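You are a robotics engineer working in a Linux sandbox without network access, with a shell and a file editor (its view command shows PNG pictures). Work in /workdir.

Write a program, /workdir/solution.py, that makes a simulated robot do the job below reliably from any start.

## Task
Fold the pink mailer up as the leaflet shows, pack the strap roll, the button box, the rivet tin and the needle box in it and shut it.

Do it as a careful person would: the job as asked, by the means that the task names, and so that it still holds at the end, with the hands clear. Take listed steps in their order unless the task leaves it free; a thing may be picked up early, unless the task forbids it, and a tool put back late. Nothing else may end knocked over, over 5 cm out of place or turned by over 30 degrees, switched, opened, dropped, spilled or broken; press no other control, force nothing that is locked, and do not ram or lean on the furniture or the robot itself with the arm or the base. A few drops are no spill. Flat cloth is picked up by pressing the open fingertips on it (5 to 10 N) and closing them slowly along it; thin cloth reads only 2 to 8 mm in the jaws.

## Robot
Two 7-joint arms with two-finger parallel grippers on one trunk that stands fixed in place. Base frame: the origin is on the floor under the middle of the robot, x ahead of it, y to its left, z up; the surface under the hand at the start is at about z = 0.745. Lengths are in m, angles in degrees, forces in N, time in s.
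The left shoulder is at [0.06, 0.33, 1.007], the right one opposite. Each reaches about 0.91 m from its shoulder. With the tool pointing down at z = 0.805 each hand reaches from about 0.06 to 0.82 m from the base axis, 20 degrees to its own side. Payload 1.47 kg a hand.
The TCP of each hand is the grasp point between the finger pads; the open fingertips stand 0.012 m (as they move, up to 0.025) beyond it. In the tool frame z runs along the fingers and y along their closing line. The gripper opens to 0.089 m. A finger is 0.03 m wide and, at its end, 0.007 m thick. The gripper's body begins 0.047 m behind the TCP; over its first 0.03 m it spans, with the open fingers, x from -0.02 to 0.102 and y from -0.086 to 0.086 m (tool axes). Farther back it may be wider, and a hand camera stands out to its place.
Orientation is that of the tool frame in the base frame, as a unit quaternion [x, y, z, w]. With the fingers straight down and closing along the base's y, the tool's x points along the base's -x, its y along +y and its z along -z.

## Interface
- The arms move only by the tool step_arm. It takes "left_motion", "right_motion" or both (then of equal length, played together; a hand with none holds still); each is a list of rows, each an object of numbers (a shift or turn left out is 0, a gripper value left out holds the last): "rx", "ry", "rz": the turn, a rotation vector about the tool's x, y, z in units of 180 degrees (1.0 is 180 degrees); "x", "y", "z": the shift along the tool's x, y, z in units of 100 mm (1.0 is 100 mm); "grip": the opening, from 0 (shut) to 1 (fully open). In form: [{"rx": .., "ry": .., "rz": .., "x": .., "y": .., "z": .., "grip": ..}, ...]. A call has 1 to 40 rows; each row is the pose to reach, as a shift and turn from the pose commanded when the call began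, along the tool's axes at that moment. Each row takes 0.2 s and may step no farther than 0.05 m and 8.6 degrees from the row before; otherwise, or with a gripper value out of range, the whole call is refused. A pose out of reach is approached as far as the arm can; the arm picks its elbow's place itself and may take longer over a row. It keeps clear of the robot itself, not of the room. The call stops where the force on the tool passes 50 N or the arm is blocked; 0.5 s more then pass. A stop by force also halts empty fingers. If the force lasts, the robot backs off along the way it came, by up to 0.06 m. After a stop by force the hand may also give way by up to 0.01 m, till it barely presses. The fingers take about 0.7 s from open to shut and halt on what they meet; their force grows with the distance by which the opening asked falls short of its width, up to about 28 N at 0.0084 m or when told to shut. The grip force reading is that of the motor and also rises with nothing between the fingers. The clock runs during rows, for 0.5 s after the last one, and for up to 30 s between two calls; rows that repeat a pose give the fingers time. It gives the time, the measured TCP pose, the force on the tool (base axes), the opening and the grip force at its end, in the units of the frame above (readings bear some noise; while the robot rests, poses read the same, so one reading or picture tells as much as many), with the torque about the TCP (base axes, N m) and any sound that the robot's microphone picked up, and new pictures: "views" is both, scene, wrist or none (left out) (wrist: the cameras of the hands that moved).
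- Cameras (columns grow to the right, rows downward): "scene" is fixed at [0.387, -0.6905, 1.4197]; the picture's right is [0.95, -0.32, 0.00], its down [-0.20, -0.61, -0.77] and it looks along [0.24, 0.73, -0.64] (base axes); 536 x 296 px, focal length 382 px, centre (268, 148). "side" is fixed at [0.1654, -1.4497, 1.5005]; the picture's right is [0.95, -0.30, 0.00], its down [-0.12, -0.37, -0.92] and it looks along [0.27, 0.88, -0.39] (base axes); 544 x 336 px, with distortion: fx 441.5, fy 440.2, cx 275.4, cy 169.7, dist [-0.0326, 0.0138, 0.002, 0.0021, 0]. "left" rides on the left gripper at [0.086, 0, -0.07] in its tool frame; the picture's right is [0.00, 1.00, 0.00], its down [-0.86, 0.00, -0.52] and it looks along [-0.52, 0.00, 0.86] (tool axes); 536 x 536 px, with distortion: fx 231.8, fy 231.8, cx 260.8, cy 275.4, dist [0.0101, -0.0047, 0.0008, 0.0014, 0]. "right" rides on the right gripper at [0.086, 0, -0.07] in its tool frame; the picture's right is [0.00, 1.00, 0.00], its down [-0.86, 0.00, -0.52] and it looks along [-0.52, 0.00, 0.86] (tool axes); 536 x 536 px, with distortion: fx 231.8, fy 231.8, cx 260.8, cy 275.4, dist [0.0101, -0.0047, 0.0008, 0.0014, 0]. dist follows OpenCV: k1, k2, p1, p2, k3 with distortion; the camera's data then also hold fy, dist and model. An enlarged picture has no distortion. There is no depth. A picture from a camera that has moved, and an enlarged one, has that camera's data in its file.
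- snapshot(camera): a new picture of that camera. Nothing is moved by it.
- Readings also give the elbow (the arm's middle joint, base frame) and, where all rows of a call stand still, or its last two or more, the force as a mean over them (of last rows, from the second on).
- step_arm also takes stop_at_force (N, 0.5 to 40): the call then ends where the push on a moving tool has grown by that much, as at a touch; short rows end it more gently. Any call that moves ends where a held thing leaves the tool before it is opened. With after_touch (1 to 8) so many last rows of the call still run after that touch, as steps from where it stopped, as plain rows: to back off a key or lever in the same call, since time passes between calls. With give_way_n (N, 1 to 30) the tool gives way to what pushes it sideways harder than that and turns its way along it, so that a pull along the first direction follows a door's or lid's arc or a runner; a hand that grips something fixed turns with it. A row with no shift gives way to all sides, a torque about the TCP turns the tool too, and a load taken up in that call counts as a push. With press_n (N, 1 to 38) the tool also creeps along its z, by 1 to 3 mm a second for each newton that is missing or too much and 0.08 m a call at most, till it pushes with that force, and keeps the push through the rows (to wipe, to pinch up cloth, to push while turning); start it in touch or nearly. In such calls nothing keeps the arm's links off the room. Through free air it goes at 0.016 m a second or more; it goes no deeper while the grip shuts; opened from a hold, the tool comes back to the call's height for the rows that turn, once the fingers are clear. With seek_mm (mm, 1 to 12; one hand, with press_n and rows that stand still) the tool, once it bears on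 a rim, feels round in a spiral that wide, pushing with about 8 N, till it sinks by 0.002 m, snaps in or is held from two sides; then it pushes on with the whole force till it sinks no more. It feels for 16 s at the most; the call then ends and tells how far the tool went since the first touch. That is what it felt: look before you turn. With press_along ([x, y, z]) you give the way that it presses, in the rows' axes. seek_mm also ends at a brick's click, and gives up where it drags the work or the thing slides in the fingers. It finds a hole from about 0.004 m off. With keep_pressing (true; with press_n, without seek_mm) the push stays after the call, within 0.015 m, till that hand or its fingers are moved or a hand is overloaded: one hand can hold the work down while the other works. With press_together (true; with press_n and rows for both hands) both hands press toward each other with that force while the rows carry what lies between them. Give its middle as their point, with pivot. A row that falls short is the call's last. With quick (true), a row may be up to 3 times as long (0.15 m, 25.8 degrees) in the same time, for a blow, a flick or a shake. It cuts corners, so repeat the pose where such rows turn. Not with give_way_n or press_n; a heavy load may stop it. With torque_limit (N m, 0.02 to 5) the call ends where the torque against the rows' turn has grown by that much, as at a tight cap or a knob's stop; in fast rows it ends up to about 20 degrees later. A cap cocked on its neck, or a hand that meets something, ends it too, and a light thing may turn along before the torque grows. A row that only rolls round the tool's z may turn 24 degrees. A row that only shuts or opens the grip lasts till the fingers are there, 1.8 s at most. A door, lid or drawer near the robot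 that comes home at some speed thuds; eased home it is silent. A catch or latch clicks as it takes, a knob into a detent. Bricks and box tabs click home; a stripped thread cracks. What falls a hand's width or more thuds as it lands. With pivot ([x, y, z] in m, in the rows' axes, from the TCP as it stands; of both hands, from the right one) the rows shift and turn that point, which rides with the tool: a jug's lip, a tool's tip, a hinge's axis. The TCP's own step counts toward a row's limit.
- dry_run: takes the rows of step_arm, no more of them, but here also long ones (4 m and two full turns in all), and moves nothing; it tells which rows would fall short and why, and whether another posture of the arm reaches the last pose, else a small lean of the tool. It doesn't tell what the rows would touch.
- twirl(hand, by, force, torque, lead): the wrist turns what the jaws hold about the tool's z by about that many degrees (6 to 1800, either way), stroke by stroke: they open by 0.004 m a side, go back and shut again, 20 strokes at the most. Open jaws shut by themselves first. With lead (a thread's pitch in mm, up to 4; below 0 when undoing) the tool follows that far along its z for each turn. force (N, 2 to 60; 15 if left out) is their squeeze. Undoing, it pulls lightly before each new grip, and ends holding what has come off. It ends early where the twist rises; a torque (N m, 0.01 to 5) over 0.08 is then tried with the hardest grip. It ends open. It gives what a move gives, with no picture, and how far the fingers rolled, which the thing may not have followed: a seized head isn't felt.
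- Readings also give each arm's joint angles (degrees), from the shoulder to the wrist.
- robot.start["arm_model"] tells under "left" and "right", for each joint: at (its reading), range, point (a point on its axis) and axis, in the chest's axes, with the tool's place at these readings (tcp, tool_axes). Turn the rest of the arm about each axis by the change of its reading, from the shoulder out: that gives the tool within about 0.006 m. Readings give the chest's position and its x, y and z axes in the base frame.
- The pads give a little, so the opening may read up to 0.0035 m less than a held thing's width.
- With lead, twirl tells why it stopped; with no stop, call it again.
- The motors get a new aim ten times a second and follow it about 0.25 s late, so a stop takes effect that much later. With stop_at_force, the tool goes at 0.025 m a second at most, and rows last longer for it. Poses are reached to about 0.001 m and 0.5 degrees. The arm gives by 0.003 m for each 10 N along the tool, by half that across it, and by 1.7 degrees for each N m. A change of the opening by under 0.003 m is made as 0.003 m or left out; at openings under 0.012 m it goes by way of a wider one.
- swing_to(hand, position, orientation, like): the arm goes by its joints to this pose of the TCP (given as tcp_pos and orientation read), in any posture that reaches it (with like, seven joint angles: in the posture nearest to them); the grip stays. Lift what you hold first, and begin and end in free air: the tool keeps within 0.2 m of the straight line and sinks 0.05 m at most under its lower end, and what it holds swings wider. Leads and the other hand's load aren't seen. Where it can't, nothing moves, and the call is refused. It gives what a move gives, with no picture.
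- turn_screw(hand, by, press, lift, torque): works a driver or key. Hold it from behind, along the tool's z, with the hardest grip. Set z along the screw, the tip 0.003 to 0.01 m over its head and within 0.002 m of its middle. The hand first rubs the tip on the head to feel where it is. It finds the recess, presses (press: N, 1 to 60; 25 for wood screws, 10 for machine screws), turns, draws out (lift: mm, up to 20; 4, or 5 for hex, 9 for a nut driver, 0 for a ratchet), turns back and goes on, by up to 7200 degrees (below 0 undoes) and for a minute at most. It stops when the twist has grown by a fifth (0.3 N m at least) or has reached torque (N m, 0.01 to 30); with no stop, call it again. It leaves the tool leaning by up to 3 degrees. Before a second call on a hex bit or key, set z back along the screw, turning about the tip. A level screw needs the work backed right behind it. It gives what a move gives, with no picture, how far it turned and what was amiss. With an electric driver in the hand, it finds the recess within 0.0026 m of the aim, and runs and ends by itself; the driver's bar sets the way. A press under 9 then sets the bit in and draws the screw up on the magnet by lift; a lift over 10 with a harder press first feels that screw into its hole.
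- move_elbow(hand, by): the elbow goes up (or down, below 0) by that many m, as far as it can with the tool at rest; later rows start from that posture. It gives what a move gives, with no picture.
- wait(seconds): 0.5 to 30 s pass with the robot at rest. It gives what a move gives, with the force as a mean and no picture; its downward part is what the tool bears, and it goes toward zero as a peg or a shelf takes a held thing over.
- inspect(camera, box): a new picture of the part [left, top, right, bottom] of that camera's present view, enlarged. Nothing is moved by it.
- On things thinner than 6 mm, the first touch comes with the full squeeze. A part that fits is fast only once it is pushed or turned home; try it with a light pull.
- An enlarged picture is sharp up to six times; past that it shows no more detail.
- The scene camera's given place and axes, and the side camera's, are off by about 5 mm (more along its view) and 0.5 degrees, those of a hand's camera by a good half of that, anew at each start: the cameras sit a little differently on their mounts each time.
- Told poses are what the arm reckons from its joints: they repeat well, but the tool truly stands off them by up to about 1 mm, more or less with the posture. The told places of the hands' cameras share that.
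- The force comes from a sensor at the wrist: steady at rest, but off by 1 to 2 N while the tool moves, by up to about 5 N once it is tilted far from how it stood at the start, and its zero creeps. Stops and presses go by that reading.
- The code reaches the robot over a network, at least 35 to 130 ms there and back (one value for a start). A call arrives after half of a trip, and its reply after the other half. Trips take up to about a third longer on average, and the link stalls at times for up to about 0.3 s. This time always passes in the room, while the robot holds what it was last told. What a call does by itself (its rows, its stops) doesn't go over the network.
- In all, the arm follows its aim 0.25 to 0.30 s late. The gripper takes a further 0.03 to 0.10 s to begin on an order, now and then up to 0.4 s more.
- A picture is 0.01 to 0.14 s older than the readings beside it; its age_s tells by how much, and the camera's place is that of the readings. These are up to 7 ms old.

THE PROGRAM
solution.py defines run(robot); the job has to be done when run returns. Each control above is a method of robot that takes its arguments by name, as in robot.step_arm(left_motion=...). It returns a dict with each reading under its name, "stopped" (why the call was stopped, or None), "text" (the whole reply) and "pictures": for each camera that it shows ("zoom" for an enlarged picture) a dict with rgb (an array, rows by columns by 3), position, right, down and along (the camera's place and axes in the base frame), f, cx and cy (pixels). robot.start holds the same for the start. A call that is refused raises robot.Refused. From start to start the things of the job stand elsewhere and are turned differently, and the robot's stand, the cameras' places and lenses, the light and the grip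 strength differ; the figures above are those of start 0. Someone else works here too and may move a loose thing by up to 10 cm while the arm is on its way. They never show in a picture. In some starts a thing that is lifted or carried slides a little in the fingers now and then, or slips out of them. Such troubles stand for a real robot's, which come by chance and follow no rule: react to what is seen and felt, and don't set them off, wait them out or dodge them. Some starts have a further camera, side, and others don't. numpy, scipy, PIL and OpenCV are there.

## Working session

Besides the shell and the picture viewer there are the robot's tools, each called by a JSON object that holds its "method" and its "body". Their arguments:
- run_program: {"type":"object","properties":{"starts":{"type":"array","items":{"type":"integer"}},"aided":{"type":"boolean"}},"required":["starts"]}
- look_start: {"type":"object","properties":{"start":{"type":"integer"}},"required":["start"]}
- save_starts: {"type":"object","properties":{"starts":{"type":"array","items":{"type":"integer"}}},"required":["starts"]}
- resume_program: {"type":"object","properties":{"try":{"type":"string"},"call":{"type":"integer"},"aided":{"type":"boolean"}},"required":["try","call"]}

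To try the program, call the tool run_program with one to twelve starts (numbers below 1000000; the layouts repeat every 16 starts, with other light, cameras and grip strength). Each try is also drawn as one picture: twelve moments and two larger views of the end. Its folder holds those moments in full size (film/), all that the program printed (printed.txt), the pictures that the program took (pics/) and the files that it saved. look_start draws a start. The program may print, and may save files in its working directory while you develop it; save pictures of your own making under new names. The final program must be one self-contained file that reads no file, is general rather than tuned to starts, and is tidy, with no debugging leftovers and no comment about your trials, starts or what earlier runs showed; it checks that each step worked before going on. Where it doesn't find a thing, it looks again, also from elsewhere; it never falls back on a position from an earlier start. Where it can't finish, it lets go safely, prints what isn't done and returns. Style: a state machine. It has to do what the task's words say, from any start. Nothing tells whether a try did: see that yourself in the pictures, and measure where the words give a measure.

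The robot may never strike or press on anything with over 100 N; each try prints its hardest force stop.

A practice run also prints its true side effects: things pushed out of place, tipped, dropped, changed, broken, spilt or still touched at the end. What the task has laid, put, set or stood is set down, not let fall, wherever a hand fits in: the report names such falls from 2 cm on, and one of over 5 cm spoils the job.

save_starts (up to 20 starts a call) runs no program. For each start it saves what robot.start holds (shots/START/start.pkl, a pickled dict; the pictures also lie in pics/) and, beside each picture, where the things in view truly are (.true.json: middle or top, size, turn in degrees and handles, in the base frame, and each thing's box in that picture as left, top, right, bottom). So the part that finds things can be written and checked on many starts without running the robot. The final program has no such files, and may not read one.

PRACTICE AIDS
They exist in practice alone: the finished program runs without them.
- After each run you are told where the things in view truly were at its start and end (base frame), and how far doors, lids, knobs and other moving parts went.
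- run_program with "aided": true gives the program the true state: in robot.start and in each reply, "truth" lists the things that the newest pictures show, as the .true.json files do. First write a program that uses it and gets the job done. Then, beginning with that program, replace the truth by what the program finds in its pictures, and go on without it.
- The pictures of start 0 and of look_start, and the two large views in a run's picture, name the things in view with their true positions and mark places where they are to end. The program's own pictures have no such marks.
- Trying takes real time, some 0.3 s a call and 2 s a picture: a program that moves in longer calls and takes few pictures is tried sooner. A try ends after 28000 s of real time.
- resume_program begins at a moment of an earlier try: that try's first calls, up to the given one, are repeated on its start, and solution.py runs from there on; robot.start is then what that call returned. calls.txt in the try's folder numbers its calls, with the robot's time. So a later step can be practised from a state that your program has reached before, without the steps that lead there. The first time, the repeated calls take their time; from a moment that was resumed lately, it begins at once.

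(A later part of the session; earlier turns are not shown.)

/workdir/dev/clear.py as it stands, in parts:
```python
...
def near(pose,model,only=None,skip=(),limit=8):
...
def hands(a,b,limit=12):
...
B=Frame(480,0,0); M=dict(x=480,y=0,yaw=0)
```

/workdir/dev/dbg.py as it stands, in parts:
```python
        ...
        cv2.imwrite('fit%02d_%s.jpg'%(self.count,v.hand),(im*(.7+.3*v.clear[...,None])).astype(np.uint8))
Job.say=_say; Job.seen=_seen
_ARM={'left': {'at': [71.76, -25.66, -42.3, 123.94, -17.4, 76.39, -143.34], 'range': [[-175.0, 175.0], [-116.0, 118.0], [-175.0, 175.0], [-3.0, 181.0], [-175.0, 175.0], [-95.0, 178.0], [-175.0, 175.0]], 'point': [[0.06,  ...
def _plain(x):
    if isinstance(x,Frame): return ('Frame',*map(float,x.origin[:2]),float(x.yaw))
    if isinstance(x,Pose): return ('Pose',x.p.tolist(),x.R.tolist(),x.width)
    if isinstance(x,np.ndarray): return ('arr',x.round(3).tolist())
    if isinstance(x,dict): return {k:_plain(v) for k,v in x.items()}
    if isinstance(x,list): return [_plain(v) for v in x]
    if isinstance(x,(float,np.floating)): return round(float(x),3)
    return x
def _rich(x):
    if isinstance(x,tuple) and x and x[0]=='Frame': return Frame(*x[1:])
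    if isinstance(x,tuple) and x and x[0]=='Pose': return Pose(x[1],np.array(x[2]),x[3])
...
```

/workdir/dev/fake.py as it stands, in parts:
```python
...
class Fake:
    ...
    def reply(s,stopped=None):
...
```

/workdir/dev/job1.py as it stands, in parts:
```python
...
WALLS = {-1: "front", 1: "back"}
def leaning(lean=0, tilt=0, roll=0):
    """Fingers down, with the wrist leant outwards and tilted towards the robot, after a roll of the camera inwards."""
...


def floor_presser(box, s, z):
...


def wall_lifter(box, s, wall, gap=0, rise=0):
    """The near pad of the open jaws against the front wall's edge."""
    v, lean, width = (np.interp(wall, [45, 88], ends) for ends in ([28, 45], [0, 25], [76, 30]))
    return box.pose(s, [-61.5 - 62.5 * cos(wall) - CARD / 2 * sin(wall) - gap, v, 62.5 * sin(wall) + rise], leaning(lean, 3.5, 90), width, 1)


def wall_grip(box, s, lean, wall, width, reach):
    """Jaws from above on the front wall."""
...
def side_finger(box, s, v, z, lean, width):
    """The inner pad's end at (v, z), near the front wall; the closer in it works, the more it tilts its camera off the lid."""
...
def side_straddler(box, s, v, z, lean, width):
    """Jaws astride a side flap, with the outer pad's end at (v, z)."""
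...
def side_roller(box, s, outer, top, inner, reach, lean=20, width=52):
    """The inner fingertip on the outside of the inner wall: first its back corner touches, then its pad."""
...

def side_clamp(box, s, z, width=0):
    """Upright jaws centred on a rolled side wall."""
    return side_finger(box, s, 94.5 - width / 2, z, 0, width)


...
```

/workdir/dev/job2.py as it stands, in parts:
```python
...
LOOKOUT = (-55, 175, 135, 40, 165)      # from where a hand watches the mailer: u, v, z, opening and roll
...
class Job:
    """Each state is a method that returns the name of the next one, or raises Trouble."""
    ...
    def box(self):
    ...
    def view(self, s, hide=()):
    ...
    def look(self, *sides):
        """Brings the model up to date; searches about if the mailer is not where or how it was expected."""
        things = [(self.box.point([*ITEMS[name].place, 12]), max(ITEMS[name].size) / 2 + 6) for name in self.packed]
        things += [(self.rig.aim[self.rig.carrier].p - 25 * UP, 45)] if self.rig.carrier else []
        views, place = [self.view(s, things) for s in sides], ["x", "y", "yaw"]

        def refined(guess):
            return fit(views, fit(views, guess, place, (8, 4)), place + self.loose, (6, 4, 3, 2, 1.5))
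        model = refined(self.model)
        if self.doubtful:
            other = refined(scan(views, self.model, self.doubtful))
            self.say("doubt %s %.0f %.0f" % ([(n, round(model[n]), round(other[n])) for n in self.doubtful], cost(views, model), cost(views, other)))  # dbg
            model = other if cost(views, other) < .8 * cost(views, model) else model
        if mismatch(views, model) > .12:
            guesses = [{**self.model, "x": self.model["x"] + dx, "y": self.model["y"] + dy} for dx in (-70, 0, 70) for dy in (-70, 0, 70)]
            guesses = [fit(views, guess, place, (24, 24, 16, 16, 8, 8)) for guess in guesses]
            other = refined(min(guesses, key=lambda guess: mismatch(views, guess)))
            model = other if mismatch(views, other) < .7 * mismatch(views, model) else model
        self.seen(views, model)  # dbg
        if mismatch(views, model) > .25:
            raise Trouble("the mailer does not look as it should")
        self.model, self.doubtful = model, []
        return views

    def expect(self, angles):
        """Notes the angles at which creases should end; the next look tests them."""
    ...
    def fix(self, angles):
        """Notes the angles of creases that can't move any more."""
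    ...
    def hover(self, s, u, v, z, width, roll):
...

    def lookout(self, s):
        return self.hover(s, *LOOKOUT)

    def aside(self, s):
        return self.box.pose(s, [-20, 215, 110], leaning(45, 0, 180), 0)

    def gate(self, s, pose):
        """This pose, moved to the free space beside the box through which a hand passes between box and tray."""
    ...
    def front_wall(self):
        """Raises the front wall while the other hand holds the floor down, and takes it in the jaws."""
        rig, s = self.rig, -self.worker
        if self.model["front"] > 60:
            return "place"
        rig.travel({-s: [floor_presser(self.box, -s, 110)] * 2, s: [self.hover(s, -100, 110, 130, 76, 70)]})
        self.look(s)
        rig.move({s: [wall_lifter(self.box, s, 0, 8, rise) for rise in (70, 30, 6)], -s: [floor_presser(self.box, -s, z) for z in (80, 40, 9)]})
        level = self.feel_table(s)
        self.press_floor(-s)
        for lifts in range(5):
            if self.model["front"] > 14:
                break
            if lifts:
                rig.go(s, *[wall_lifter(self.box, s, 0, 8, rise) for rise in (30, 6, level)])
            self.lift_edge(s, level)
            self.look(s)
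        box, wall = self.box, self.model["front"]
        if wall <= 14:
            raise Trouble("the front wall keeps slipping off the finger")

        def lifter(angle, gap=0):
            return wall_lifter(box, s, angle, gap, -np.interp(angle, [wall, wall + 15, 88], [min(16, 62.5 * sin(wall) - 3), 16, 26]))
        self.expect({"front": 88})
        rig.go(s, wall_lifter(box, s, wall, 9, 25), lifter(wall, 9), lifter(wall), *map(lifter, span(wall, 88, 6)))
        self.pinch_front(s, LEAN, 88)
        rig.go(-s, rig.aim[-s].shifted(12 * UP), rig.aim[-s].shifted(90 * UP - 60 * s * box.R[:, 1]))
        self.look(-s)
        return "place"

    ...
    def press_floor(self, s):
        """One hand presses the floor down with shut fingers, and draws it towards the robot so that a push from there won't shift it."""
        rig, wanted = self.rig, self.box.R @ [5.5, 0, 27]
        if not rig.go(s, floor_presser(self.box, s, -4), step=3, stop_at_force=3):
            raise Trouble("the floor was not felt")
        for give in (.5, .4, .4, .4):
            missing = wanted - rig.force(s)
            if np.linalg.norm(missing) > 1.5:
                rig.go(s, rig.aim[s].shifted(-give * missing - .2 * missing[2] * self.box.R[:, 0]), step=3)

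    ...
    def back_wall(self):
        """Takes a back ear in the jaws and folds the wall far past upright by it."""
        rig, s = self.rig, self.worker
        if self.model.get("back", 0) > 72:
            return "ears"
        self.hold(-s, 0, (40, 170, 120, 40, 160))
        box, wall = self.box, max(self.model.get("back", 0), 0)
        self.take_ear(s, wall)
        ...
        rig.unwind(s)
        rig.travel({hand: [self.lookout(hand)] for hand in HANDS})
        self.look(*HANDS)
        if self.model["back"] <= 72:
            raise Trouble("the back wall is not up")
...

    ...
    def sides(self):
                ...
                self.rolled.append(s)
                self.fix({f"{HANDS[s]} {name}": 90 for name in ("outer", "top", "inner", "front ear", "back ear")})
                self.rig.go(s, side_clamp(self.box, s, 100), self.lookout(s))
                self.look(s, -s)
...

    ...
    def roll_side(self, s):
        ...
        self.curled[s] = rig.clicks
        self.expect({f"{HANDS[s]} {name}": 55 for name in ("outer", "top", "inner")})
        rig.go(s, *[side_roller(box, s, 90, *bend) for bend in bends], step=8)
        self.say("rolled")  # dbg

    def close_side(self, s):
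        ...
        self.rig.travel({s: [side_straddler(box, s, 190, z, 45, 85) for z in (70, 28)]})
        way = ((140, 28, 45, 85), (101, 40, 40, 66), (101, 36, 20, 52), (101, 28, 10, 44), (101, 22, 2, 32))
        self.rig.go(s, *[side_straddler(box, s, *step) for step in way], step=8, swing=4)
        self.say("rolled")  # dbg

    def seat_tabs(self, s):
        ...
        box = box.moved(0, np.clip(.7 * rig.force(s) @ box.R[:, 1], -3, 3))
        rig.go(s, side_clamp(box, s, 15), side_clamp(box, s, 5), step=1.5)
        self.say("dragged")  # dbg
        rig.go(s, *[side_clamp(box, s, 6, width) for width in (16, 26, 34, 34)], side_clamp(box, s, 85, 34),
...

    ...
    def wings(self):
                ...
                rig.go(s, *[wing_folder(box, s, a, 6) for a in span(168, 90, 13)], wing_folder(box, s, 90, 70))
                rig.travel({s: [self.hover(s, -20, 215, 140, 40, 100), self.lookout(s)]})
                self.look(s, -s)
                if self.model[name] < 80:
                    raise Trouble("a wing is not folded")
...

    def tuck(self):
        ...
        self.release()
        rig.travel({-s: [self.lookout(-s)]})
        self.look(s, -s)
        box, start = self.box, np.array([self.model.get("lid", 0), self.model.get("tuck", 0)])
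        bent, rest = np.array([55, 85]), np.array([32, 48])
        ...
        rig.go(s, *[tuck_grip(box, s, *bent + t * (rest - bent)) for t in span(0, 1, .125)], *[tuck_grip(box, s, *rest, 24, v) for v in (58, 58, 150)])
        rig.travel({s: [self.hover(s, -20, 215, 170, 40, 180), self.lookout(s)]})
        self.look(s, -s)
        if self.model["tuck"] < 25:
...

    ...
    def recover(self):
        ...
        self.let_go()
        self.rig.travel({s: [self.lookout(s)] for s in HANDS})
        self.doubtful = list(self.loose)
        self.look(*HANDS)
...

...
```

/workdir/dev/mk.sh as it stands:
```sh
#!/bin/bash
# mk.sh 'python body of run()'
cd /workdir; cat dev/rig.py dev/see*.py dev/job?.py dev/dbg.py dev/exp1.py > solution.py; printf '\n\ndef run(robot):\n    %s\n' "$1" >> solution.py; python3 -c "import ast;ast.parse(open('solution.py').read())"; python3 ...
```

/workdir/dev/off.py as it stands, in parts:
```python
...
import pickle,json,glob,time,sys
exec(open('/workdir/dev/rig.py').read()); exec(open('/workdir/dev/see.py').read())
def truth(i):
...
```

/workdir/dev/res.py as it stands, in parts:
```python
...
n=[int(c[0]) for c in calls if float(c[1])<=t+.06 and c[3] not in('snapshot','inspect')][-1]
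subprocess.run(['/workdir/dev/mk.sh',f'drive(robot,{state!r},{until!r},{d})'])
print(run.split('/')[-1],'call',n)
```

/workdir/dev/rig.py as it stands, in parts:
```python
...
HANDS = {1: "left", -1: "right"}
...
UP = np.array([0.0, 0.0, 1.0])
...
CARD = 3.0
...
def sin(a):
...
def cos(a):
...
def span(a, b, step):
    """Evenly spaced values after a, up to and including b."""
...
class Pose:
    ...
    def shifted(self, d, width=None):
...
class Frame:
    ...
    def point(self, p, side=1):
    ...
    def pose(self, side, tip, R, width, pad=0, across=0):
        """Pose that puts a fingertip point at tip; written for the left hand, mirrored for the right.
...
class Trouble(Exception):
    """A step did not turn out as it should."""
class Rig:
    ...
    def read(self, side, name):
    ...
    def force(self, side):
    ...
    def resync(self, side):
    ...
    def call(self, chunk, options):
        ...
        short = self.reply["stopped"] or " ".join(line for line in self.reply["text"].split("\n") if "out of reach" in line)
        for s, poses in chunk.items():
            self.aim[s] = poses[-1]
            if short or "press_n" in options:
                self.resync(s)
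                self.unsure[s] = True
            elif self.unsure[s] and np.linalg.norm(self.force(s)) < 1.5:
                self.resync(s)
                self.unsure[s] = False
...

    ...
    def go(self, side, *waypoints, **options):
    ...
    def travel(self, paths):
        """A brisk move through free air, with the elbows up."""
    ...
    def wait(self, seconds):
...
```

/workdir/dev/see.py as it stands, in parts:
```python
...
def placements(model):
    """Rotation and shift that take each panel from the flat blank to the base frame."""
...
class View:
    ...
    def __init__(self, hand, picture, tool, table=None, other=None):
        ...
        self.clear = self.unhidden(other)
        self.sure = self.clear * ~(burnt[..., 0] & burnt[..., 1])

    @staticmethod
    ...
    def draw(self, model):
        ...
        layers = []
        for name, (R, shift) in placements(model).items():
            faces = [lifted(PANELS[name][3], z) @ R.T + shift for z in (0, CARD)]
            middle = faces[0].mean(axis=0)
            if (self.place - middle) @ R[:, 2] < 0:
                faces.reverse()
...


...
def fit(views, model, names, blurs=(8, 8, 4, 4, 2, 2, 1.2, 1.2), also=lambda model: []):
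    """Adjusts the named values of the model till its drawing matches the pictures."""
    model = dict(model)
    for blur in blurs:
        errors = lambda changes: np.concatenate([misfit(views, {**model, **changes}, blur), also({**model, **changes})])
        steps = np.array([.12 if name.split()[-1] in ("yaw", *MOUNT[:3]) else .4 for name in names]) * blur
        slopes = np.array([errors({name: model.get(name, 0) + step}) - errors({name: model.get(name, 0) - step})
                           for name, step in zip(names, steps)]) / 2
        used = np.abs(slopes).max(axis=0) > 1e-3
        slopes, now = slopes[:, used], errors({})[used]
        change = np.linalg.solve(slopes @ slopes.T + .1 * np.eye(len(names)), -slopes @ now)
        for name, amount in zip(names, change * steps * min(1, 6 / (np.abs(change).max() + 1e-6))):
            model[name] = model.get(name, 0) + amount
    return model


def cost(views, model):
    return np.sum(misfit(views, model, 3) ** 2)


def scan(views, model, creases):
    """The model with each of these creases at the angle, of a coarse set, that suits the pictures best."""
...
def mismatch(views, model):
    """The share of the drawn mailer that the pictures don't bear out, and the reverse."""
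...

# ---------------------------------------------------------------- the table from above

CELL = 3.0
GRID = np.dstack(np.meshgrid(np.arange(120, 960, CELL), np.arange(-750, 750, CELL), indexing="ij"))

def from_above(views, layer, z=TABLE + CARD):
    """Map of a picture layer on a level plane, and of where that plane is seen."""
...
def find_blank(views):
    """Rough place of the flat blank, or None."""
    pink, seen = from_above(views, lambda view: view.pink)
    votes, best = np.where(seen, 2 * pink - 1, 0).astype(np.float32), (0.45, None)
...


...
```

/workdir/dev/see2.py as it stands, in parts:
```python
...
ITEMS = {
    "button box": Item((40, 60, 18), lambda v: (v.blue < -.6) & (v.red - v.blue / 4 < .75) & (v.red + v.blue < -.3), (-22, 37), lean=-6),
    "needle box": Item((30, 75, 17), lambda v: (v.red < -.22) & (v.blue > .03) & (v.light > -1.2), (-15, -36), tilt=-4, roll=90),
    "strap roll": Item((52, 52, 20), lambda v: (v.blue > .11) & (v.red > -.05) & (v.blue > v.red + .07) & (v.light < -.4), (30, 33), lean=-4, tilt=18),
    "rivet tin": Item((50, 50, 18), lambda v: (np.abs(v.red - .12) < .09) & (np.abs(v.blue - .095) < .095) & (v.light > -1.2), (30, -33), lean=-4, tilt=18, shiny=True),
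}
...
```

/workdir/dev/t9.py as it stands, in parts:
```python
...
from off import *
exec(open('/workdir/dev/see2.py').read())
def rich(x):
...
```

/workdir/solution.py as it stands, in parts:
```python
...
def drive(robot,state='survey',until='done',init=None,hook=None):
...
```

View /tmp/m.png

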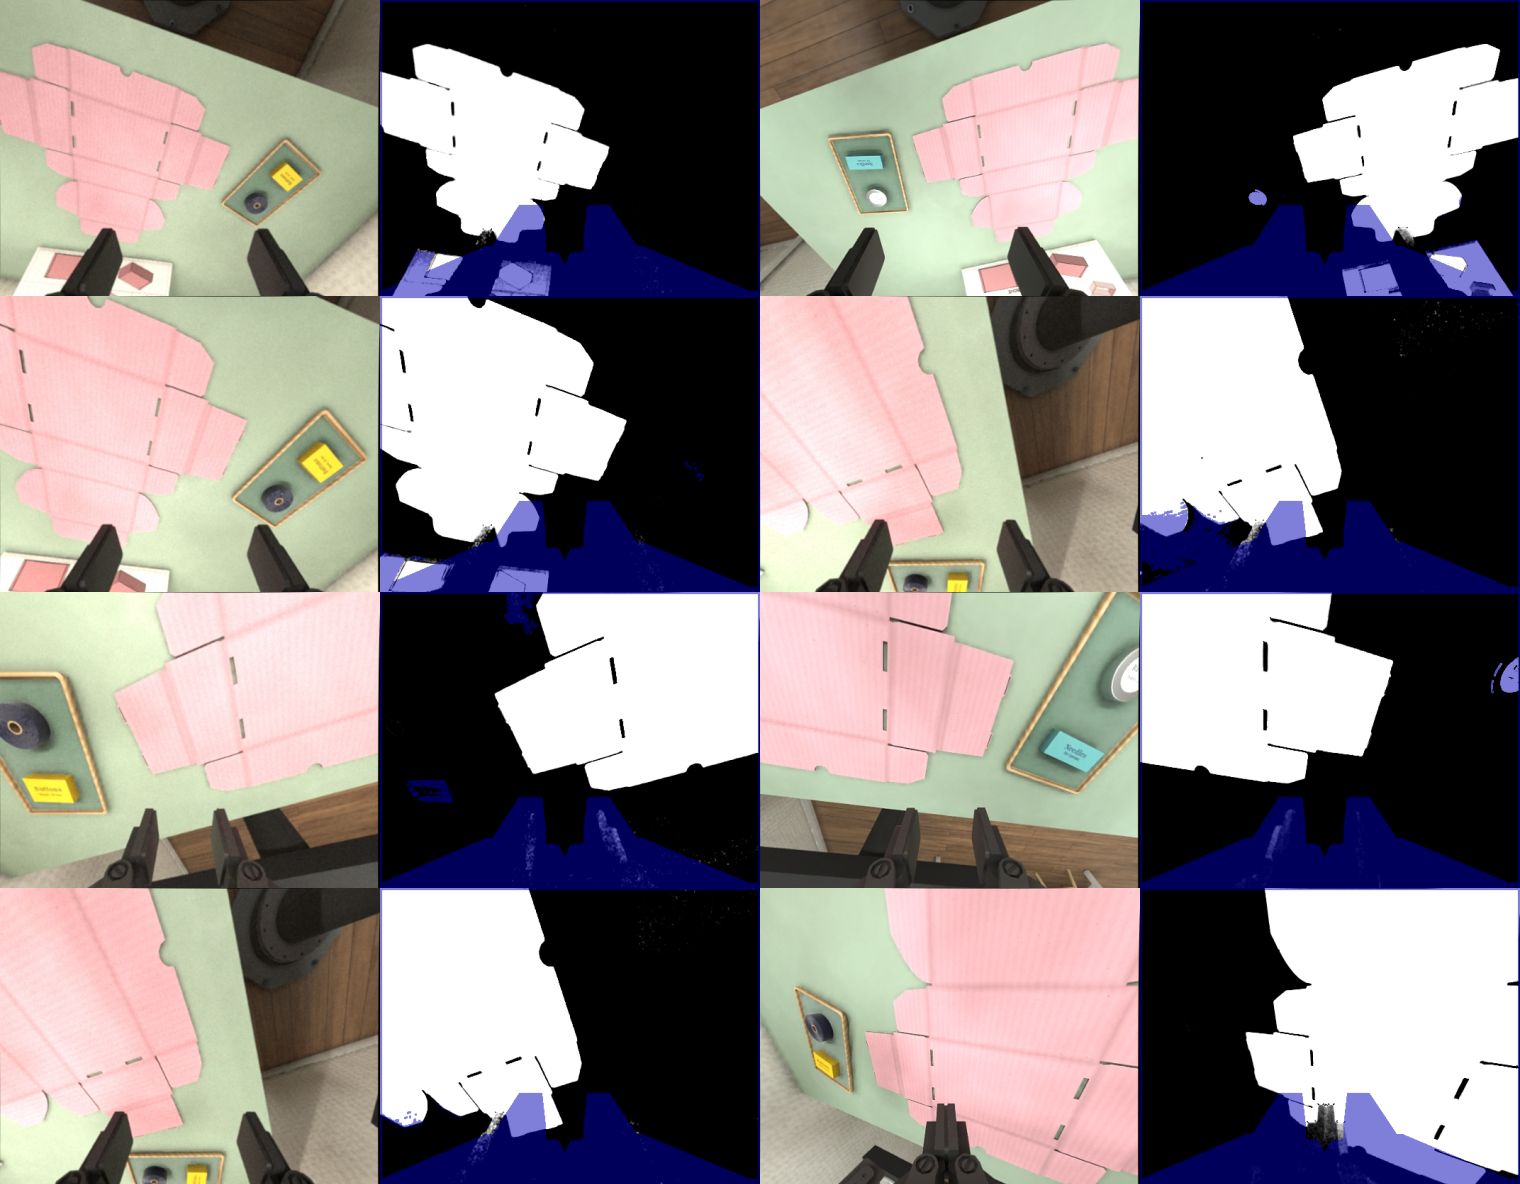

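```bash
cd /workdir; python3 - <<'EOF'
def sub(f, *pairs):
    s=open(f).read()
    for a,b in pairs:
        assert s.count(a)==1,(f,a,s.count(a))
        s=s.replace(a,b)
    open(f,'w').write(s)
sub('dev/see.py',
("        self.sure = self.clear * ~(burnt[..., 0] & burnt[..., 1])\n","        self.sure, self.white = self.clear * ~burnt[..., :2].all(axis=2), burnt.all(axis=2)\n"),
("pink, seen = from_above(views, lambda view: view.pink)","pink, seen = from_above(views, lambda view: view.pink * view.sure)"),
("""        for name, (R, shift) in placements(model).items():
            faces =""","""        for name, (R, shift) in placements(model).items():
            if name.endswith(" ear") and model.get(name.split()[0] + " inner") == 90:
                continue
            faces ="""),
("""        slopes, now = slopes[:, used], errors({})[used]
        change = np.linalg.solve(slopes @ slopes.T + .1 * np.eye(len(names)), -slopes @ now)
        for name, amount in zip(names, change * steps * min(1, 6 / (np.abs(change).max() + 1e-6))):
            model[name] = model.get(name, 0) + amount
    return model
""","""        slopes, now = slopes[:, used], errors({})
        change = np.linalg.solve(slopes @ slopes.T + .1 * np.eye(len(names)), -slopes @ now[used])
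        change *= steps * min(1, 6 / (np.abs(change).max() + 1e-6))
        for share in (1, .4, .15):
            changes = {name: model.get(name, 0) + share * amount for name, amount in zip(names, change)}
            if np.sum(errors(changes) ** 2) < np.sum(now ** 2):
                model.update(changes)
                break
    return model
"""),
("    model = dict(model)\n    for blur in blurs:","    model = {**dict.fromkeys(names, 0), **model}\n    for blur in blurs:"),
("errors({name: model.get(name, 0) + step}) - errors({name: model.get(name, 0) - step})\n                           for name, step in zip(names, steps)]) / 2","errors({name: model[name] + step}) - errors({name: model[name] - step}) for name, step in zip(names, steps)]) / 2"),
("changes = {name: model.get(name, 0) + share","changes = {name: model[name] + share"),
("""

# ---------------------------------------------------------------- the table from above
""",'''

def refit(views, known, loose, doubtful):
    """The model brought up to date; it searches about if the mailer is not where or how it was expected."""
    place = ["x", "y", "yaw"]

    def refined(guess):
        return fit(views, fit(views, guess, place, (8, 4)), place + loose, (6, 4, 3, 2, 1.5))
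    model = refined(known)
    if doubtful:
        other = refined(scan(views, known, doubtful))
        model = other if cost(views, other) < .8 * cost(views, model) else model
    if mismatch(views, model) > .12:
        guesses = [{**known, "x": known["x"] + dx, "y": known["y"] + dy} for dx in (-70, 0, 70) for dy in (-70, 0, 70)]
        guesses = [fit(views, guess, place, (24, 24, 16, 16, 8, 8)) for guess in guesses]
        other = refined(min(guesses, key=lambda guess: mismatch(views, guess)))
        model = other if mismatch(views, other) < .7 * mismatch(views, model) else model
    return model


# ---------------------------------------------------------------- the table from above
'''))
sub('dev/see2.py',
("""lambda v: (np.abs(v.red - .12) < .09) & (np.abs(v.blue - .095) < .095) & (v.light > -1.2), (30, -33), lean=-4, tilt=18, shiny=True),""",
 """lambda v: (np.abs(v.red - .12) < .09) & (np.abs(v.blue - .095) < .095) & (v.light > -1.2) | v.white,
                      (30, -33), lean=-4, tilt=18, shiny=True),"""))
sub('dev/rig.py',
("""        for s, poses in chunk.items():
            self.aim[s] = poses[-1]
            if short or "press_n" in options:
                self.resync(s)
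                self.unsure[s] = True
            elif self.unsure[s] and np.linalg.norm(self.force(s)) < 1.5:
""","""        self.aim.update({s: poses[-1] for s, poses in chunk.items()})
        for s in HANDS if self.reply["stopped"] else chunk:
            if short or "press_n" in options:
                self.resync(s)
                self.unsure[s] = True
            elif self.unsure[s] and np.linalg.norm(self.force(s)) < 1.5:
"""))
sub('dev/job1.py',
('''def wall_lifter(box, s, wall, gap=0, rise=0):
    """The near pad of the open jaws against the front wall's edge."""
    v, lean, width = (np.interp(wall, [45, 88], ends) for ends in ([28, 45], [0, 25], [76, 30]))
    return box.pose(s, [-61.5 - 62.5 * cos(wall) - CARD / 2 * sin(wall) - gap, v, 62.5 * sin(wall) + rise], leaning(lean, 3.5, 90), width, 1)
''','''def wall_lifter(box, s, wall, gap=0, rise=0, width=76):
    """The near pad of the open jaws against the front wall's edge."""
    v, lean, tilt = (np.interp(wall, [45, 88], ends) for ends in ([28, 45], [0, 25], [6, 3.5]))
    return box.pose(s, [-61.5 - 62.5 * cos(wall) - CARD / 2 * sin(wall) - gap, v, 62.5 * sin(wall) + rise], leaning(lean, tilt, 90), width, 1)


def wall_raiser(box, s, wall, start, gap=0):
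    """The same pad, reaching down behind the edge of a wall that stood at the angle start, as the jaws close in on it."""
    depth = np.interp(wall, [start, start + 15, 88], [min(16, 62.5 * sin(start) - 3), 16, 26])
    return wall_lifter(box, s, wall, gap, -depth, np.interp(wall, [20, 42, 88], [76, 50, 30]))
'''),
('''def side_clamp(box, s, z, width=0):
    """Upright jaws centred on a rolled side wall."""
    return side_finger(box, s, 94.5 - width / 2, z, 0, width)''','''def side_clamp(box, s, z, width=0, lean=0):
    """Jaws from above, centred on a rolled side wall."""
    return side_finger(box, s, 94.5 - width / 2, z, lean, width)'''))
s=open('dev/job2.py').read()
old=s[s.index('        """Brings the model up to date; searches about'):s.index('        self.seen(views, model)  # dbg\n        if mismatch(views, model) > .25')]
sub('dev/job2.py',
(old,'''        """Brings the model up to date from the cameras of these hands."""
        things = [(self.box.point([*ITEMS[name].place, 12]), max(ITEMS[name].size) / 2 + 6) for name in self.packed]
        things += [(self.rig.aim[self.rig.carrier].p - 25 * UP, 45)] if self.rig.carrier else []
        views = [self.view(s, things) for s in sides]
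        model = refit(views, self.model, self.loose, self.doubtful)
'''),
('''    def lookout(self, s):
        return self.hover(s, *LOOKOUT)
''','''    def lookout(self, s):
        return self.hover(s, *LOOKOUT)

    def sidelong(self, s):
        """From where a hand sees the lid and its flaps in profile."""
        return self.box.pose(s, [0, 200, 190], leaning(40, 0, 180), 0)
'''),
('''        self.press_floor(-s)
        for lifts in range(5):
            if self.model["front"] > 14:
                break
''','''        for lifts in range(6):
            self.press_floor(-s)
            if self.model["front"] > 14:
                break
'''),
('''            raise Trouble("the front wall keeps slipping off the finger")

        def lifter(angle, gap=0):
            return wall_lifter(box, s, angle, gap, -np.interp(angle, [wall, wall + 15, 88], [min(16, 62.5 * sin(wall) - 3), 16, 26]))
        self.expect({"front": 88})
        rig.go(s, wall_lifter(box, s, wall, 9, 25), lifter(wall, 9), lifter(wall), *map(lifter, span(wall, 88, 6)))
''','''            raise Trouble("the front wall keeps slipping off the finger")
        self.expect({"front": 88})
        ready = wall_raiser(box, s, wall, wall, 9)
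        rig.go(s, ready.shifted(40 * UP), ready, *[wall_raiser(box, s, a, wall) for a in (wall, *span(wall, 88, 6))])
'''),
("        if not rig.go(s, floor_presser(self.box, s, -4), step=3, stop_at_force=3):","        if rig.force(s)[2] < 3 and not rig.go(s, floor_presser(self.box, s, -4), step=3, stop_at_force=3):"),
("            if np.linalg.norm(missing) > 1.5:","            if np.linalg.norm(missing) > 2:"),
('''                self.fix({f"{HANDS[s]} {name}": 90 for name in ("outer", "top", "inner", "front ear", "back ear")})
''','''                self.fix({"front": 88, "back": 89, **{f"{HANDS[s]} {name}": 90 for name in ("outer", "top", "inner")}})
'''),
('''        self.expect({f"{HANDS[s]} {name}": 55 for name in ("outer", "top", "inner")})
        rig.go(s, *[side_roller(box, s, 90, *bend) for bend in bends], step=8)
''','''        self.fix({f"{HANDS[s]} {end} ear": 90 for end in WALLS.values()})
        self.expect({f"{HANDS[s]} {name}": 55 for name in ("outer", "top", "inner")})
        rig.go(s, *[side_roller(box, s, 90, *bend) for bend in bends], step=2.5)
'''),
('''        way = ((140, 28, 45, 85), (101, 40, 40, 66), (101, 36, 20, 52), (101, 28, 10, 44), (101, 22, 2, 32))
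        self.rig.go(s, *[side_straddler(box, s, *step) for step in way], step=8, swing=4)
''','''        way = ((140, 28, 45, 85), (101, 50, 45, 60), (101, 57, 45, 22), (101, 44, 45, 22), (101, 42, 30, 21), (101, 34, 15, 24), (101, 22, 2, 32))
        self.rig.go(s, *[side_straddler(box, s, *step) for step in way], step=3, swing=3)
'''),
("        rig.go(s, side_clamp(box, s, 15), side_clamp(box, s, 5), step=1.5)\n","        rig.go(s, side_clamp(box, s, 15), *[side_clamp(box, s, z, lean=-5) for z in (8, 2, 2, 2)], step=1.5)\n"),
('''                rig.travel({s: [self.hover(s, -20, 215, 140, 40, 100), self.lookout(s)]})
                self.look(s, -s)
                if self.model[name] < 80:''','''                rig.travel({s: [self.hover(s, -20, 215, 140, 40, 100), self.sidelong(s)]})
                self.look(s, -s)
                if self.model[name] < 80:'''),
('''        rig.travel({-s: [self.lookout(-s)]})
        self.look(s, -s)
        box, start''','''        rig.travel({-s: [self.hover(-s, -55, 215, 150, 0, 150), self.sidelong(-s)], s: [self.sidelong(s)]})
        self.look(s, -s)
        box, start'''),
("        rig.travel({s: [self.hover(s, -20, 215, 170, 40, 180), self.lookout(s)]})\n","        rig.travel({s: [self.sidelong(s)]})\n"),
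('''        rig.travel({hand: [self.lookout(hand)] for hand in HANDS})
        rig.wait(3)
''','''        rig.travel({hand: [self.hover(hand, -20, 215, 170, 0, 150), self.sidelong(hand)] for hand in HANDS})
        rig.wait(3)
'''),
("        self.rig.travel({s: [self.lookout(s)] for s in HANDS})\n        self.doubtful = list(self.loose)","        self.rig.travel({s: [self.sidelong(s) if self.winged else self.lookout(s)] for s in HANDS})\n        self.doubtful = list(self.loose)"),
)
s=open('dev/dbg.py').read()
s=s.replace("Job.say=_say; Job.seen=_seen\n","""Job.say=_say; Job.seen=_seen
_View,_refit=View,refit
class View(_View):
    def __init__(s,hand,picture,tool,table=None,other=None):
        s.args=dict(hand=hand,pic={k:v for k,v in picture.items() if k!='rgb'},png=cv2.imencode('.png',picture['rgb'])[1],tool=_plain(tool),table=table,other=other)
        _View.__init__(s,hand,picture,tool,table,other)
def refit(views,known,loose,doubtful):
    import pickle,sys,time
    job=sys._getframe(1).f_locals['self']; t0=time.process_time(); out=_refit(views,known,loose,doubtful)
    pickle.dump(dict(views=[v.args for v in views],known=dict(known),loose=list(loose),doubtful=list(doubtful),out=dict(out),truth=job.rig.reply.get('truth'),t=job.rig.reply['time'],where=sys._getframe(2).f_code.co_name,cpu=time.process_time()-t0),open('looks.pkl','ab'))
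    return out
""")
open('dev/dbg.py','w').write(s)
EOF
: > dev/exp1.py; dev/mk.sh 'drive(robot)'; df -h /workdir | tail -1; du -sh runs; timeout 550 dev/fall.sh | cut -c1-330
```

```text
/dev/vda        252G  3.2G   78G   4% /
1.5G	runs
0 t=457 el 1 [34, 37] l J3 -23..69 sw -11..57 r J3 -11..45 sw -5..16 maxy 0.577 {lim: 1, jump: 1}
1 t=463 el 5 [3, 40] l J3 -24..24 sw -13..13 r J3 -43..72 sw -15..62 maxy 0.413 {lim: 1}
2 t=462 el 5 [41, 26] l J3 -40..71 sw -9..58 r J3 -50..51 sw -14..15 maxy 0.581 {lim: 1}
3 t=468 el 5 [40, 2, 74] l J3 -42..162 sw -31..42 r J3 -22..69 sw -7..57 maxy 0.406 {lim: 1, jump: 2}
4 t=464 el 5 [53, 79] l J3 -29..45 sw -11..15 r J3 -22..69 sw -6..58 maxy 0.373 {lim: 1, jump: 1}
5 t=465 el 6 [70, 46] l J3 -37..45 sw -11..17 r J3 -21..70 sw -6..60 maxy 0.411 {lim: 1, jump: 1}
6 t=461 el 3 [99, 12] l J3 -36..20 sw -12..13 r J3 -20..68 sw -6..55 maxy 0.347 {lim: 4}
7 t=459 el 2 [43, 7] l J3 -32..65 sw -15..20 r J3 -21..69 sw -11..58 maxy 0.364 {lim: 1, jump: 1}
8 t=462 el 4 [62, 12] l J3 -40..40 sw -12..18 r J3 -22..69 sw -13..58 maxy 0.394 {lim: 1}
9 t=460 el 2 [24, 47] l J3 -14..35 sw -7..18 r J3 -21..70 sw -7..60 maxy 0.410 {lim: 1}
10 t=464 el 6 [7, 23] l J3 -28..23 sw -10..13 r J3 -42..72 sw -11..61 maxy 0.415 {lim: 1}
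11 t=461 el 3 [40, 6] l J3 -33..26 sw -12..15 r J3 -20..68 sw -11..56 maxy 0.360 {lim: 2}
12 t=459 el 2 [29, 3] l J3 -26..38 sw -7..14 r J3 -20..70 sw -5..61 maxy 0.383 {lim: 1}
13 t=464 el 5 [75, 3] l J3 -43..84 sw -12..36 r J3 -22..69 sw -7..57 maxy 0.379 {lim: 1}
14 t=458 el 2 [14, 41] l J3 -22..68 sw -7..57 r J3 -29..28 sw -10..9 maxy 0.581 {lim: 1}
15 t=465 el 6 [16, 20] l J3 -25..54 sw -11..17 r J3 -20..70 sw -6..60 maxy 0.404 {lim: 1, jump: 1}
```

```bash
cd /workdir; V=1 OMP_NUM_THREADS=1 python3 dev/fake.py 0 3 6 11 | cut -c1-200; cat > /tmp/c1.py <<'EOF'
import sys; sys.path.insert(0,'/workdir/dev')
from clear import *
from builtins import print
for st in (15,22,35):
  for a in (st,28,40,52,64,76,88):
    if a<st: continue
    L=wall_raiser(B,1,a,st); R=floor_presser(B,-1,0)
    print(st,a,round(L.width),hands(L,R,25),near(L,{**M,'front':a},skip=('f+/front',),limit=6))
for a in (0,10,26,50):
    L=wall_lifter(B,1,a); print(a,hands(L,R,25),near(L,{**M,'front':a},skip=('f+/front',),limit=6))
F={**M,'front':88,'back':89,**{f'{h} {n}':90 for h in('left','right') for n in('outer','top','inner','front ear','back ear')}}
S=B.pose(1,[0,200,190],leaning(40,0,180),0)
for w in(0,93): print(near(S,{**F,'left wing':w},limit=40))
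print(hands(S,wall_grip(B,-1,25,88,0,35),60))
EOF
python3 /tmp/c1.py
```

```text
0 t=457 el 1 [34, 37] l J3 -23..69 sw -11..57 r J3 -11..45 sw -5..16 maxy 0.577 {'lim': 1, 'jump': 1}
     back_wall:1023 l lim -0 [-69, 54, 68, 137, 31, 14, -175]
     back_wall:1023 l jump 34 [-51, 37, 50, 129, 59, 34, -173]
3 t=468 el 5 [40, 2, 74] l J3 -42..162 sw -31..42 r J3 -22..69 sw -7..57 maxy 0.406 {'lim': 1, 'jump': 2}
     hold:867<back_wall:1015 l jump 32 [-80, 9, 117, 141, 4, 28, -59]
     back_wall:1023 r lim -0 [-65, 49, 65, 134, 40, 19, -175]
     back_wall:1023 r jump 33 [-52, 37, 51, 129, 58, 34, -173]
6 t=461 el 3 [99, 12] l J3 -36..20 sw -12..13 r J3 -20..68 sw -6..55 maxy 0.347 {'lim': 4}
     back_wall:1023 r lim -0 [-72, 47, 61, 131, 34, 30, -175]
     fly:836<stow:1249 r lim -1 [3, -19, -9, 158, -13, 23, -174]
     fly:836<stow:1263 r lim -0 [1, -19, -7, 158, -12, 23, -175]
     fly:836<park:841 r lim -0 [1, -19, -7, 158, -12, 23, -175]
11 t=461 el 3 [40, 6] l J3 -33..26 sw -12..15 r J3 -20..68 sw -11..56 maxy 0.360 {'lim': 2}
     back_wall:1023 r lim -1 [-52, 34, 43, 127, 56, 43, -174]
     fly:836<stow:1249 r lim -1 [-3, -19, 1, 158, -8, 23, -174]
15 15 76 [] ['f+/table 2']
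15 28 67 [] []
15 40 52 [] []
15 52 46 [] []
15 64 40 [] []
15 76 35 [] []
15 88 30 [] []
22 22 74 [] []
22 28 67 [] []
22 40 52 [] []
22 52 46 [] []
22 64 40 [] []
22 76 35 [] []
22 88 30 [] []
35 35 58 [] []
35 40 52 [] []
35 52 46 [] []
35 64 40 [] []
35 76 35 [] []
35 88 30 [] []
0 [] ['f+/table -1', 'f-/floor 5']
10 [] []
26 ['knuckle|body 21'] []
50 ['knuckle|body 21'] []
[]
[]
[]
```

```bash
cd /workdir; ls runs/061_start31/state_*; python3 dev/res.py 061_start31 recover recover pack; python3 - <<'EOF'
s=open('/workdir/solution.py').read()
i=s.rindex("drive(robot,")
s=s[:i]+s[i:].rstrip()[:-1]+",hook=lambda j:j.fix({'right front ear':90,'right back ear':90}))\n"
open('/workdir/solution.py','w').write(s)
EOF
tail -c 300 solution.py
```

```text
runs/061_start31/state_back_wall.txt
runs/061_start31/state_done.txt
runs/061_start31/state_ears.txt
runs/061_start31/state_flaps.txt
runs/061_start31/state_front_wall.txt
runs/061_start31/state_give_up.txt
runs/061_start31/state_place.txt
runs/061_start31/state_recover.txt
runs/061_start31/state_recover2.txt
runs/061_start31/state_recover3.txt
runs/061_start31/state_recover4.txt
runs/061_start31/state_sides.txt
runs/061_start31/state_sides2.txt
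runs/061_start31/state_sides3.txt
runs/061_start31/state_sides4.txt
runs/061_start31/state_sides5.txt
runs/061_start31/state_survey.txt
061_start31 call 143
4000000000001], [[0.973388778381234, 0.08737397791536758, 0.21184917772966136], [0.0835197733103335, -0.9961377908163471, 0.027091496335904137], [0.21339806369243206, -0.008676963222963534, -0.9769268021308188]], 0.0)}, 'time': 270.1},hook=lambda j:j.fix({'right front ear':90,'right back ear':90}))
```

{"method": "resume_program", "body": {"try": "061_start31", "call": 143, "aided": true}}

```text
start 31: the program ran to its end; ended at 529 s after 145 calls; force stops 0; side effects: none; picture: runs/070_start31/film.png
truly, at the start (base frame, m): pink mailer middle [0.553, 0.03, 0.746], turned -82.0 degrees; strap roll middle [0.673, 0.367, 0.76], turned -111.0 degrees; pink mailer inside top [0.557, 0.031, 0.748], turned -82.0 degrees; button box middle [0.591, 0.404, 0.759], turned -116.0 degrees; rivet tin middle [0.658, -0.337, 0.759], turned -89.0 degrees; needle box middle [0.568, -0.335, 0.758], turned -94.0 degrees; pink mailer left inner wall middle [0.524, 0.227, 0.746], turned to 0.0 degrees (shut 90.0, open 0.0); pink mailer left wall top middle [0.529, 0.193, 0.746], turned to 0.0 degrees (shut 90.0, open 0.0); pink mailer left outer wall middle [0.534, 0.159, 0.746], turned to 0.0 degrees (shut 90.0, open 0.0); pink mailer left front ear middle [0.444, 0.138, 0.746], turned to -0.0 degrees (shut 90.0, open 0.0); pink mailer left back ear middle [0.626, 0.164, 0.746], turned to 0.0 degrees (shut 90.0, open 0.0); trim tray middle [0.632, 0.385, 0.75], turned -114.0 degrees; pink mailer front wall middle [0.461, 0.016, 0.746], turned to 0.0 degrees (shut 90.0, open 0.0); pink mailer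 left lid wing middle [0.72, 0.166, 0.746], turned to 0.0 degrees (shut 90.0, open 0.0); pink mailer back wall middle [0.645, 0.043, 0.746], turned to -0.0 degrees (shut 90.0, open 0.0); pink mailer lid middle [0.735, 0.057, 0.746], turned to -0.0 degrees (shut 90.0, open 0.0)
truly, at the end (base frame, m): pink mailer middle [0.488, -0.008, 0.746], turned -87.0 degrees; strap roll middle [0.673, 0.367, 0.76], turned -111.0 degrees; pink mailer inside top [0.492, -0.008, 0.748], turned -87.0 degrees; button box middle [0.591, 0.404, 0.759], turned -116.0 degrees; rivet tin middle [0.658, -0.337, 0.759], turned -89.0 degrees; needle box middle [0.568, -0.335, 0.758], turned -94.0 degrees; pink mailer left inner wall middle [0.48, 0.164, 0.814], turned to 1.0 degrees (shut 90.0, open 0.0); pink mailer right wall top middle [0.496, -0.146, 0.799], turned to 37.8 degrees (shut 90.0, open 0.0); pink mailer left wall top middle [0.481, 0.14, 0.791], turned to 1.0 degrees (shut 90.0, open 0.0); pink mailer right inner wall middle [0.494, -0.117, 0.813], turned to 70.9 degrees (shut 90.0, open 0.0); pink mailer right lid wing middle [0.565, -0.115, 0.87], turned to 1.4 degrees (shut 90.0, open 0.0); pink mailer right outer wall middle [0.495, -0.126, 0.771], turned to 51.1 degrees (shut 90.0, open 0.0); pink mailer right front ear middle [0.452, -0.106, 0.782], turned to 89.4 degrees (shut 90.0, open 0.0); pink mailer left outer wall middle [0.482, 0.114, 0.768], turned to 41.5 degrees (shut 90.0, open 0.0); pink mailer left front ear middle [0.442, 0.085, 0.782], turned to 89.1 degrees (shut 90.0, open 0.0); pink mailer right back ear middle [0.53, -0.105, 0.779], turned to 82.9 degrees (shut 90.0, open 0.0)
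truly, parts that move: pink mailer left inner wall turns from 90 (shut) to 0 (open) degrees: 0 at the start, 0 to 1.3 on the way, 1 at the end; pink mailer left wall top turns from 90 (shut) to 0 (open) degrees: 0 at the start, 0 to 1.3 on the way, 1 at the end; pink mailer left outer wall turns from 90 (shut) to 0 (open) degrees: 0 at the start, 0 to 42.5 on the way, 41.5 at the end; pink mailer left front ear turns from 90 (shut) to 0 (open) degrees: -0 at the start, -0 to 89.4 on the way, 89.1 at the end; pink mailer left back ear turns from 90 (shut) to 0 (open) degrees: 0 at the start, 0 to 86.4 on the way, 86.3 at the end; pink mailer front wall turns from 90 (shut) to 0 (open) degrees: 0 at the start, 0 to 88 on the way, 77.1 at the end; pink mailer left lid wing turns from 90 (shut) to 0 (open) degrees: 0 at the start, 0 to 0.1 on the way, 0.1 at the end; pink mailer back wall turns from 90 (shut) to 0 (open) degrees: -0 at the start, -0 to 87.1 on the way, 85 at the end
331 sides TROUBLE the tabs of a side wall do not click in
392 sides TROUBLE the tabs of a side wall do not click in
454 sides TROUBLE the tabs of a side wall do not click in
517 sides TROUBLE the tabs of a side wall do not click in
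Not done: rolling the side walls over; packing the button box, needle box, strap roll, rivet tin; checking the contents; folding the lid's wings; folding the tuck flap; shutting the lid.
```

```bash
cd /workdir; cut -c1-230 runs/070_start31/log.txt | head -30
```

```text
== recover 270.1
284 SEEN 491.1 2.0 y4.6 b=84 f=76 lbe=87 lfe=90 lo=43 ri=95 ro=43 rt=10 mis 0.01 | lfe=89 lo=42 rbe=82 ri=62 ro=40 rt=38 | 491 2 746 y5 t0 | L 0.6 -0.8 0.8 R 0.6 0.2 -0.1 stopped in row 4 (right hand): the held thing left the tool
== sides 284.5
290 SEEN 490.4 0.9 y5.0 b=84 f=77 lbe=87 lfe=90 lo=43 ri=99 ro=45 rt=2 mis 0.01 | f=77 lbe=86 lfe=89 lo=42 ri=62 rt=38 | 491 2 746 y5 t0 | L -0.4 -0.6 -0.1 R 0.6 0.1 -0.1 
295 SEEN 488.9 -0.5 y4.9 b=83 f=88 lbe=87 lfe=90 lo=43 ri=87 ro=45 rt=11 mis 0.01 | b=82 f=88 lbe=86 lfe=89 lo=42 ri=62 rt=38 | 489 1 747 y5 t0 | L -0.6 -1.3 3.5 R 0.3 0.1 -0.3 
303 righted | b=87 f=88 lbe=86 lfe=89 lo=42 ri=62 Z b=32 lbe=32 li=68 ri=68 | 490 1 747 y5 t0 | L -0.1 -1.4 2.6 R 0.5 0.2 -0.2 
320 rolled | f=88 lbe=86 lfe=89 lo=42 rbe=89 ri=98 ro=88 rt=58 | 489 1 746 y5 t0 | L -0.3 -0.6 3.1 R 0.8 0.9 1.2 
322 squeezed w 9.3 | f=88 lbe=86 lfe=89 lo=42 rbe=90 ri=116 ro=90 rt=64 | 490 0 747 y5 t0 | L 0.4 -3.0 2.8 R -0.5 3.7 0.0 
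325 dragged | f=88 lbe=86 lfe=89 lo=42 rbe=90 ri=114 ro=90 rt=66 | 490 3 746 y5 t0 | L 1.2 2.3 2.8 R -7.8 -8.0 24.0 
331 pressed | f=88 lbe=86 lfe=89 lo=42 rbe=94 ri=78 ro=56 rt=40 | 490 2 746 y5 t0 | L 1.4 -1.2 1.9 R -9.4 1.8 28.1 
331 TROUBLE the tabs of a side wall do not click in | f=88 lbe=86 lfe=89 lo=42 rbe=94 ri=78 ro=56 rt=40 | 490 2 746 y5 t0 | L 1.4 -1.2 1.9 R -9.4 1.8 28.1 
== recover 331.4
347 SEEN 489.7 -0.3 y4.4 b=85 f=76 lbe=88 lfe=90 lo=43 ri=100 ro=55 rt=-1 mis 0.00 | lfe=89 lo=42 rfe=89 ri=67 ro=51 rt=38 | 490 0 746 y5 t0 | L -0.4 -0.8 0.5 R 0.4 0.1 0.2 
== sides 346.7
352 SEEN 489.4 -0.5 y4.5 b=85 f=77 lbe=88 lfe=90 lo=43 ri=100 ro=55 rt=-1 mis 0.01 | f=77 lfe=89 lo=42 rfe=89 ri=67 rt=38 | 490 0 746 y5 t0 | L 0.0 -1.0 0.2 R 0.5 0.2 0.3 
357 SEEN 488.3 -0.9 y4.3 b=84 f=87 lbe=88 lfe=90 lo=43 ri=97 ro=55 rt=1 mis 0.00 | b=83 f=88 lbe=86 lfe=89 lo=42 ri=67 rt=38 | 489 -1 746 y5 t0 | L -0.5 -0.4 1.9 R 0.2 -0.1 0.1 
365 righted | b=86 f=88 lbe=86 lfe=89 lo=42 rt=38 Z b=32 lbe=32 li=68 | 489 -1 747 y5 t0 | L -0.6 0.1 1.6 R 0.2 -0.2 -0.5 
381 rolled | f=88 lbe=86 lfe=89 lo=42 rbe=89 ri=97 ro=88 rt=55 | 489 -1 746 y5 t0 | L -0.7 0.0 1.9 R 0.9 -1.1 1.0 
383 squeezed w 9.3 | f=88 lbe=86 lfe=89 lo=42 rbe=90 ri=119 ro=90 rt=61 | 489 0 747 y5 t0 | L -0.2 2.5 1.8 R 1.2 -1.8 4.4 
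386 dragged | f=88 lbe=86 lfe=89 lo=42 rbe=90 ri=117 ro=90 rt=62 | 489 0 746 y5 t0 | L 1.2 2.4 0.7 R -8.3 -10.4 28.4 
392 pressed | f=87 lbe=86 lfe=89 lo=42 rbe=93 ri=79 ro=56 rt=39 | 489 -1 746 y5 t0 | L 0.6 -0.4 1.7 R -9.2 1.6 25.9 
392 TROUBLE the tabs of a side wall do not click in | f=87 lbe=86 lfe=89 lo=42 rbe=93 ri=79 ro=56 rt=39 | 489 -1 746 y5 t0 | L 0.6 -0.4 1.7 R -9.2 1.6 25.9 
== recover 392.1
408 SEEN 490.1 -1.3 y4.2 b=84 f=76 lbe=88 lfe=91 lo=43 ri=93 ro=54 rt=6 mis 0.00 | lfe=89 lo=42 rfe=90 ri=70 ro=51 rt=38 | 491 -2 746 y5 t0 | L 0.4 -0.4 -0.2 R 0.6 0.3 -0.1 
== sides 407.5
414 SEEN 490.1 -2.0 y4.3 b=84 f=77 lbe=88 lfe=91 lo=43 ri=89 ro=54 rt=14 mis 0.00 | f=77 lbe=86 lfe=89 lo=42 rfe=90 ri=70 rt=38 | 491 -2 746 y5 t0 | L 0.2 -0.4 0.2 R 0.1 0.2 0.3 
419 SEEN 488.5 -3.9 y4.2 b=83 f=88 lbe=88 lfe=91 lo=43 ri=90 ro=54 rt=12 mis 0.00 | b=82 f=88 lbe=86 lfe=89 lo=42 ri=70 rt=38 | 489 -3 747 y4 t0 | L -0.2 -0.3 0.5 R 0.3 0.2 0.2 
426 righted | b=86 f=88 lbe=86 lfe=89 lo=42 rt=38 Z b=32 lbe=32 li=68 | 489 -2 747 y4 t0 | L 0.1 -0.1 1.7 R 0.2 0.2 -0.3 
442 rolled | f=88 lbe=86 lfe=89 lo=42 rbe=89 ri=100 ro=88 rt=54 | 489 -3 747 y4 t0 | L -0.8 -0.9 2.7 R -0.1 0.7 0.8 
444 squeezed w 9.3 | f=88 lbe=86 lfe=89 lo=42 rbe=90 ri=119 ro=90 rt=60 | 490 -2 746 y4 t0 | L 0.4 -0.8 1.5 R 0.5 1.8 2.6 
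```

```bash
cd /workdir; dev/mk.sh 'drive(robot)'
```

```text
(no output)
```

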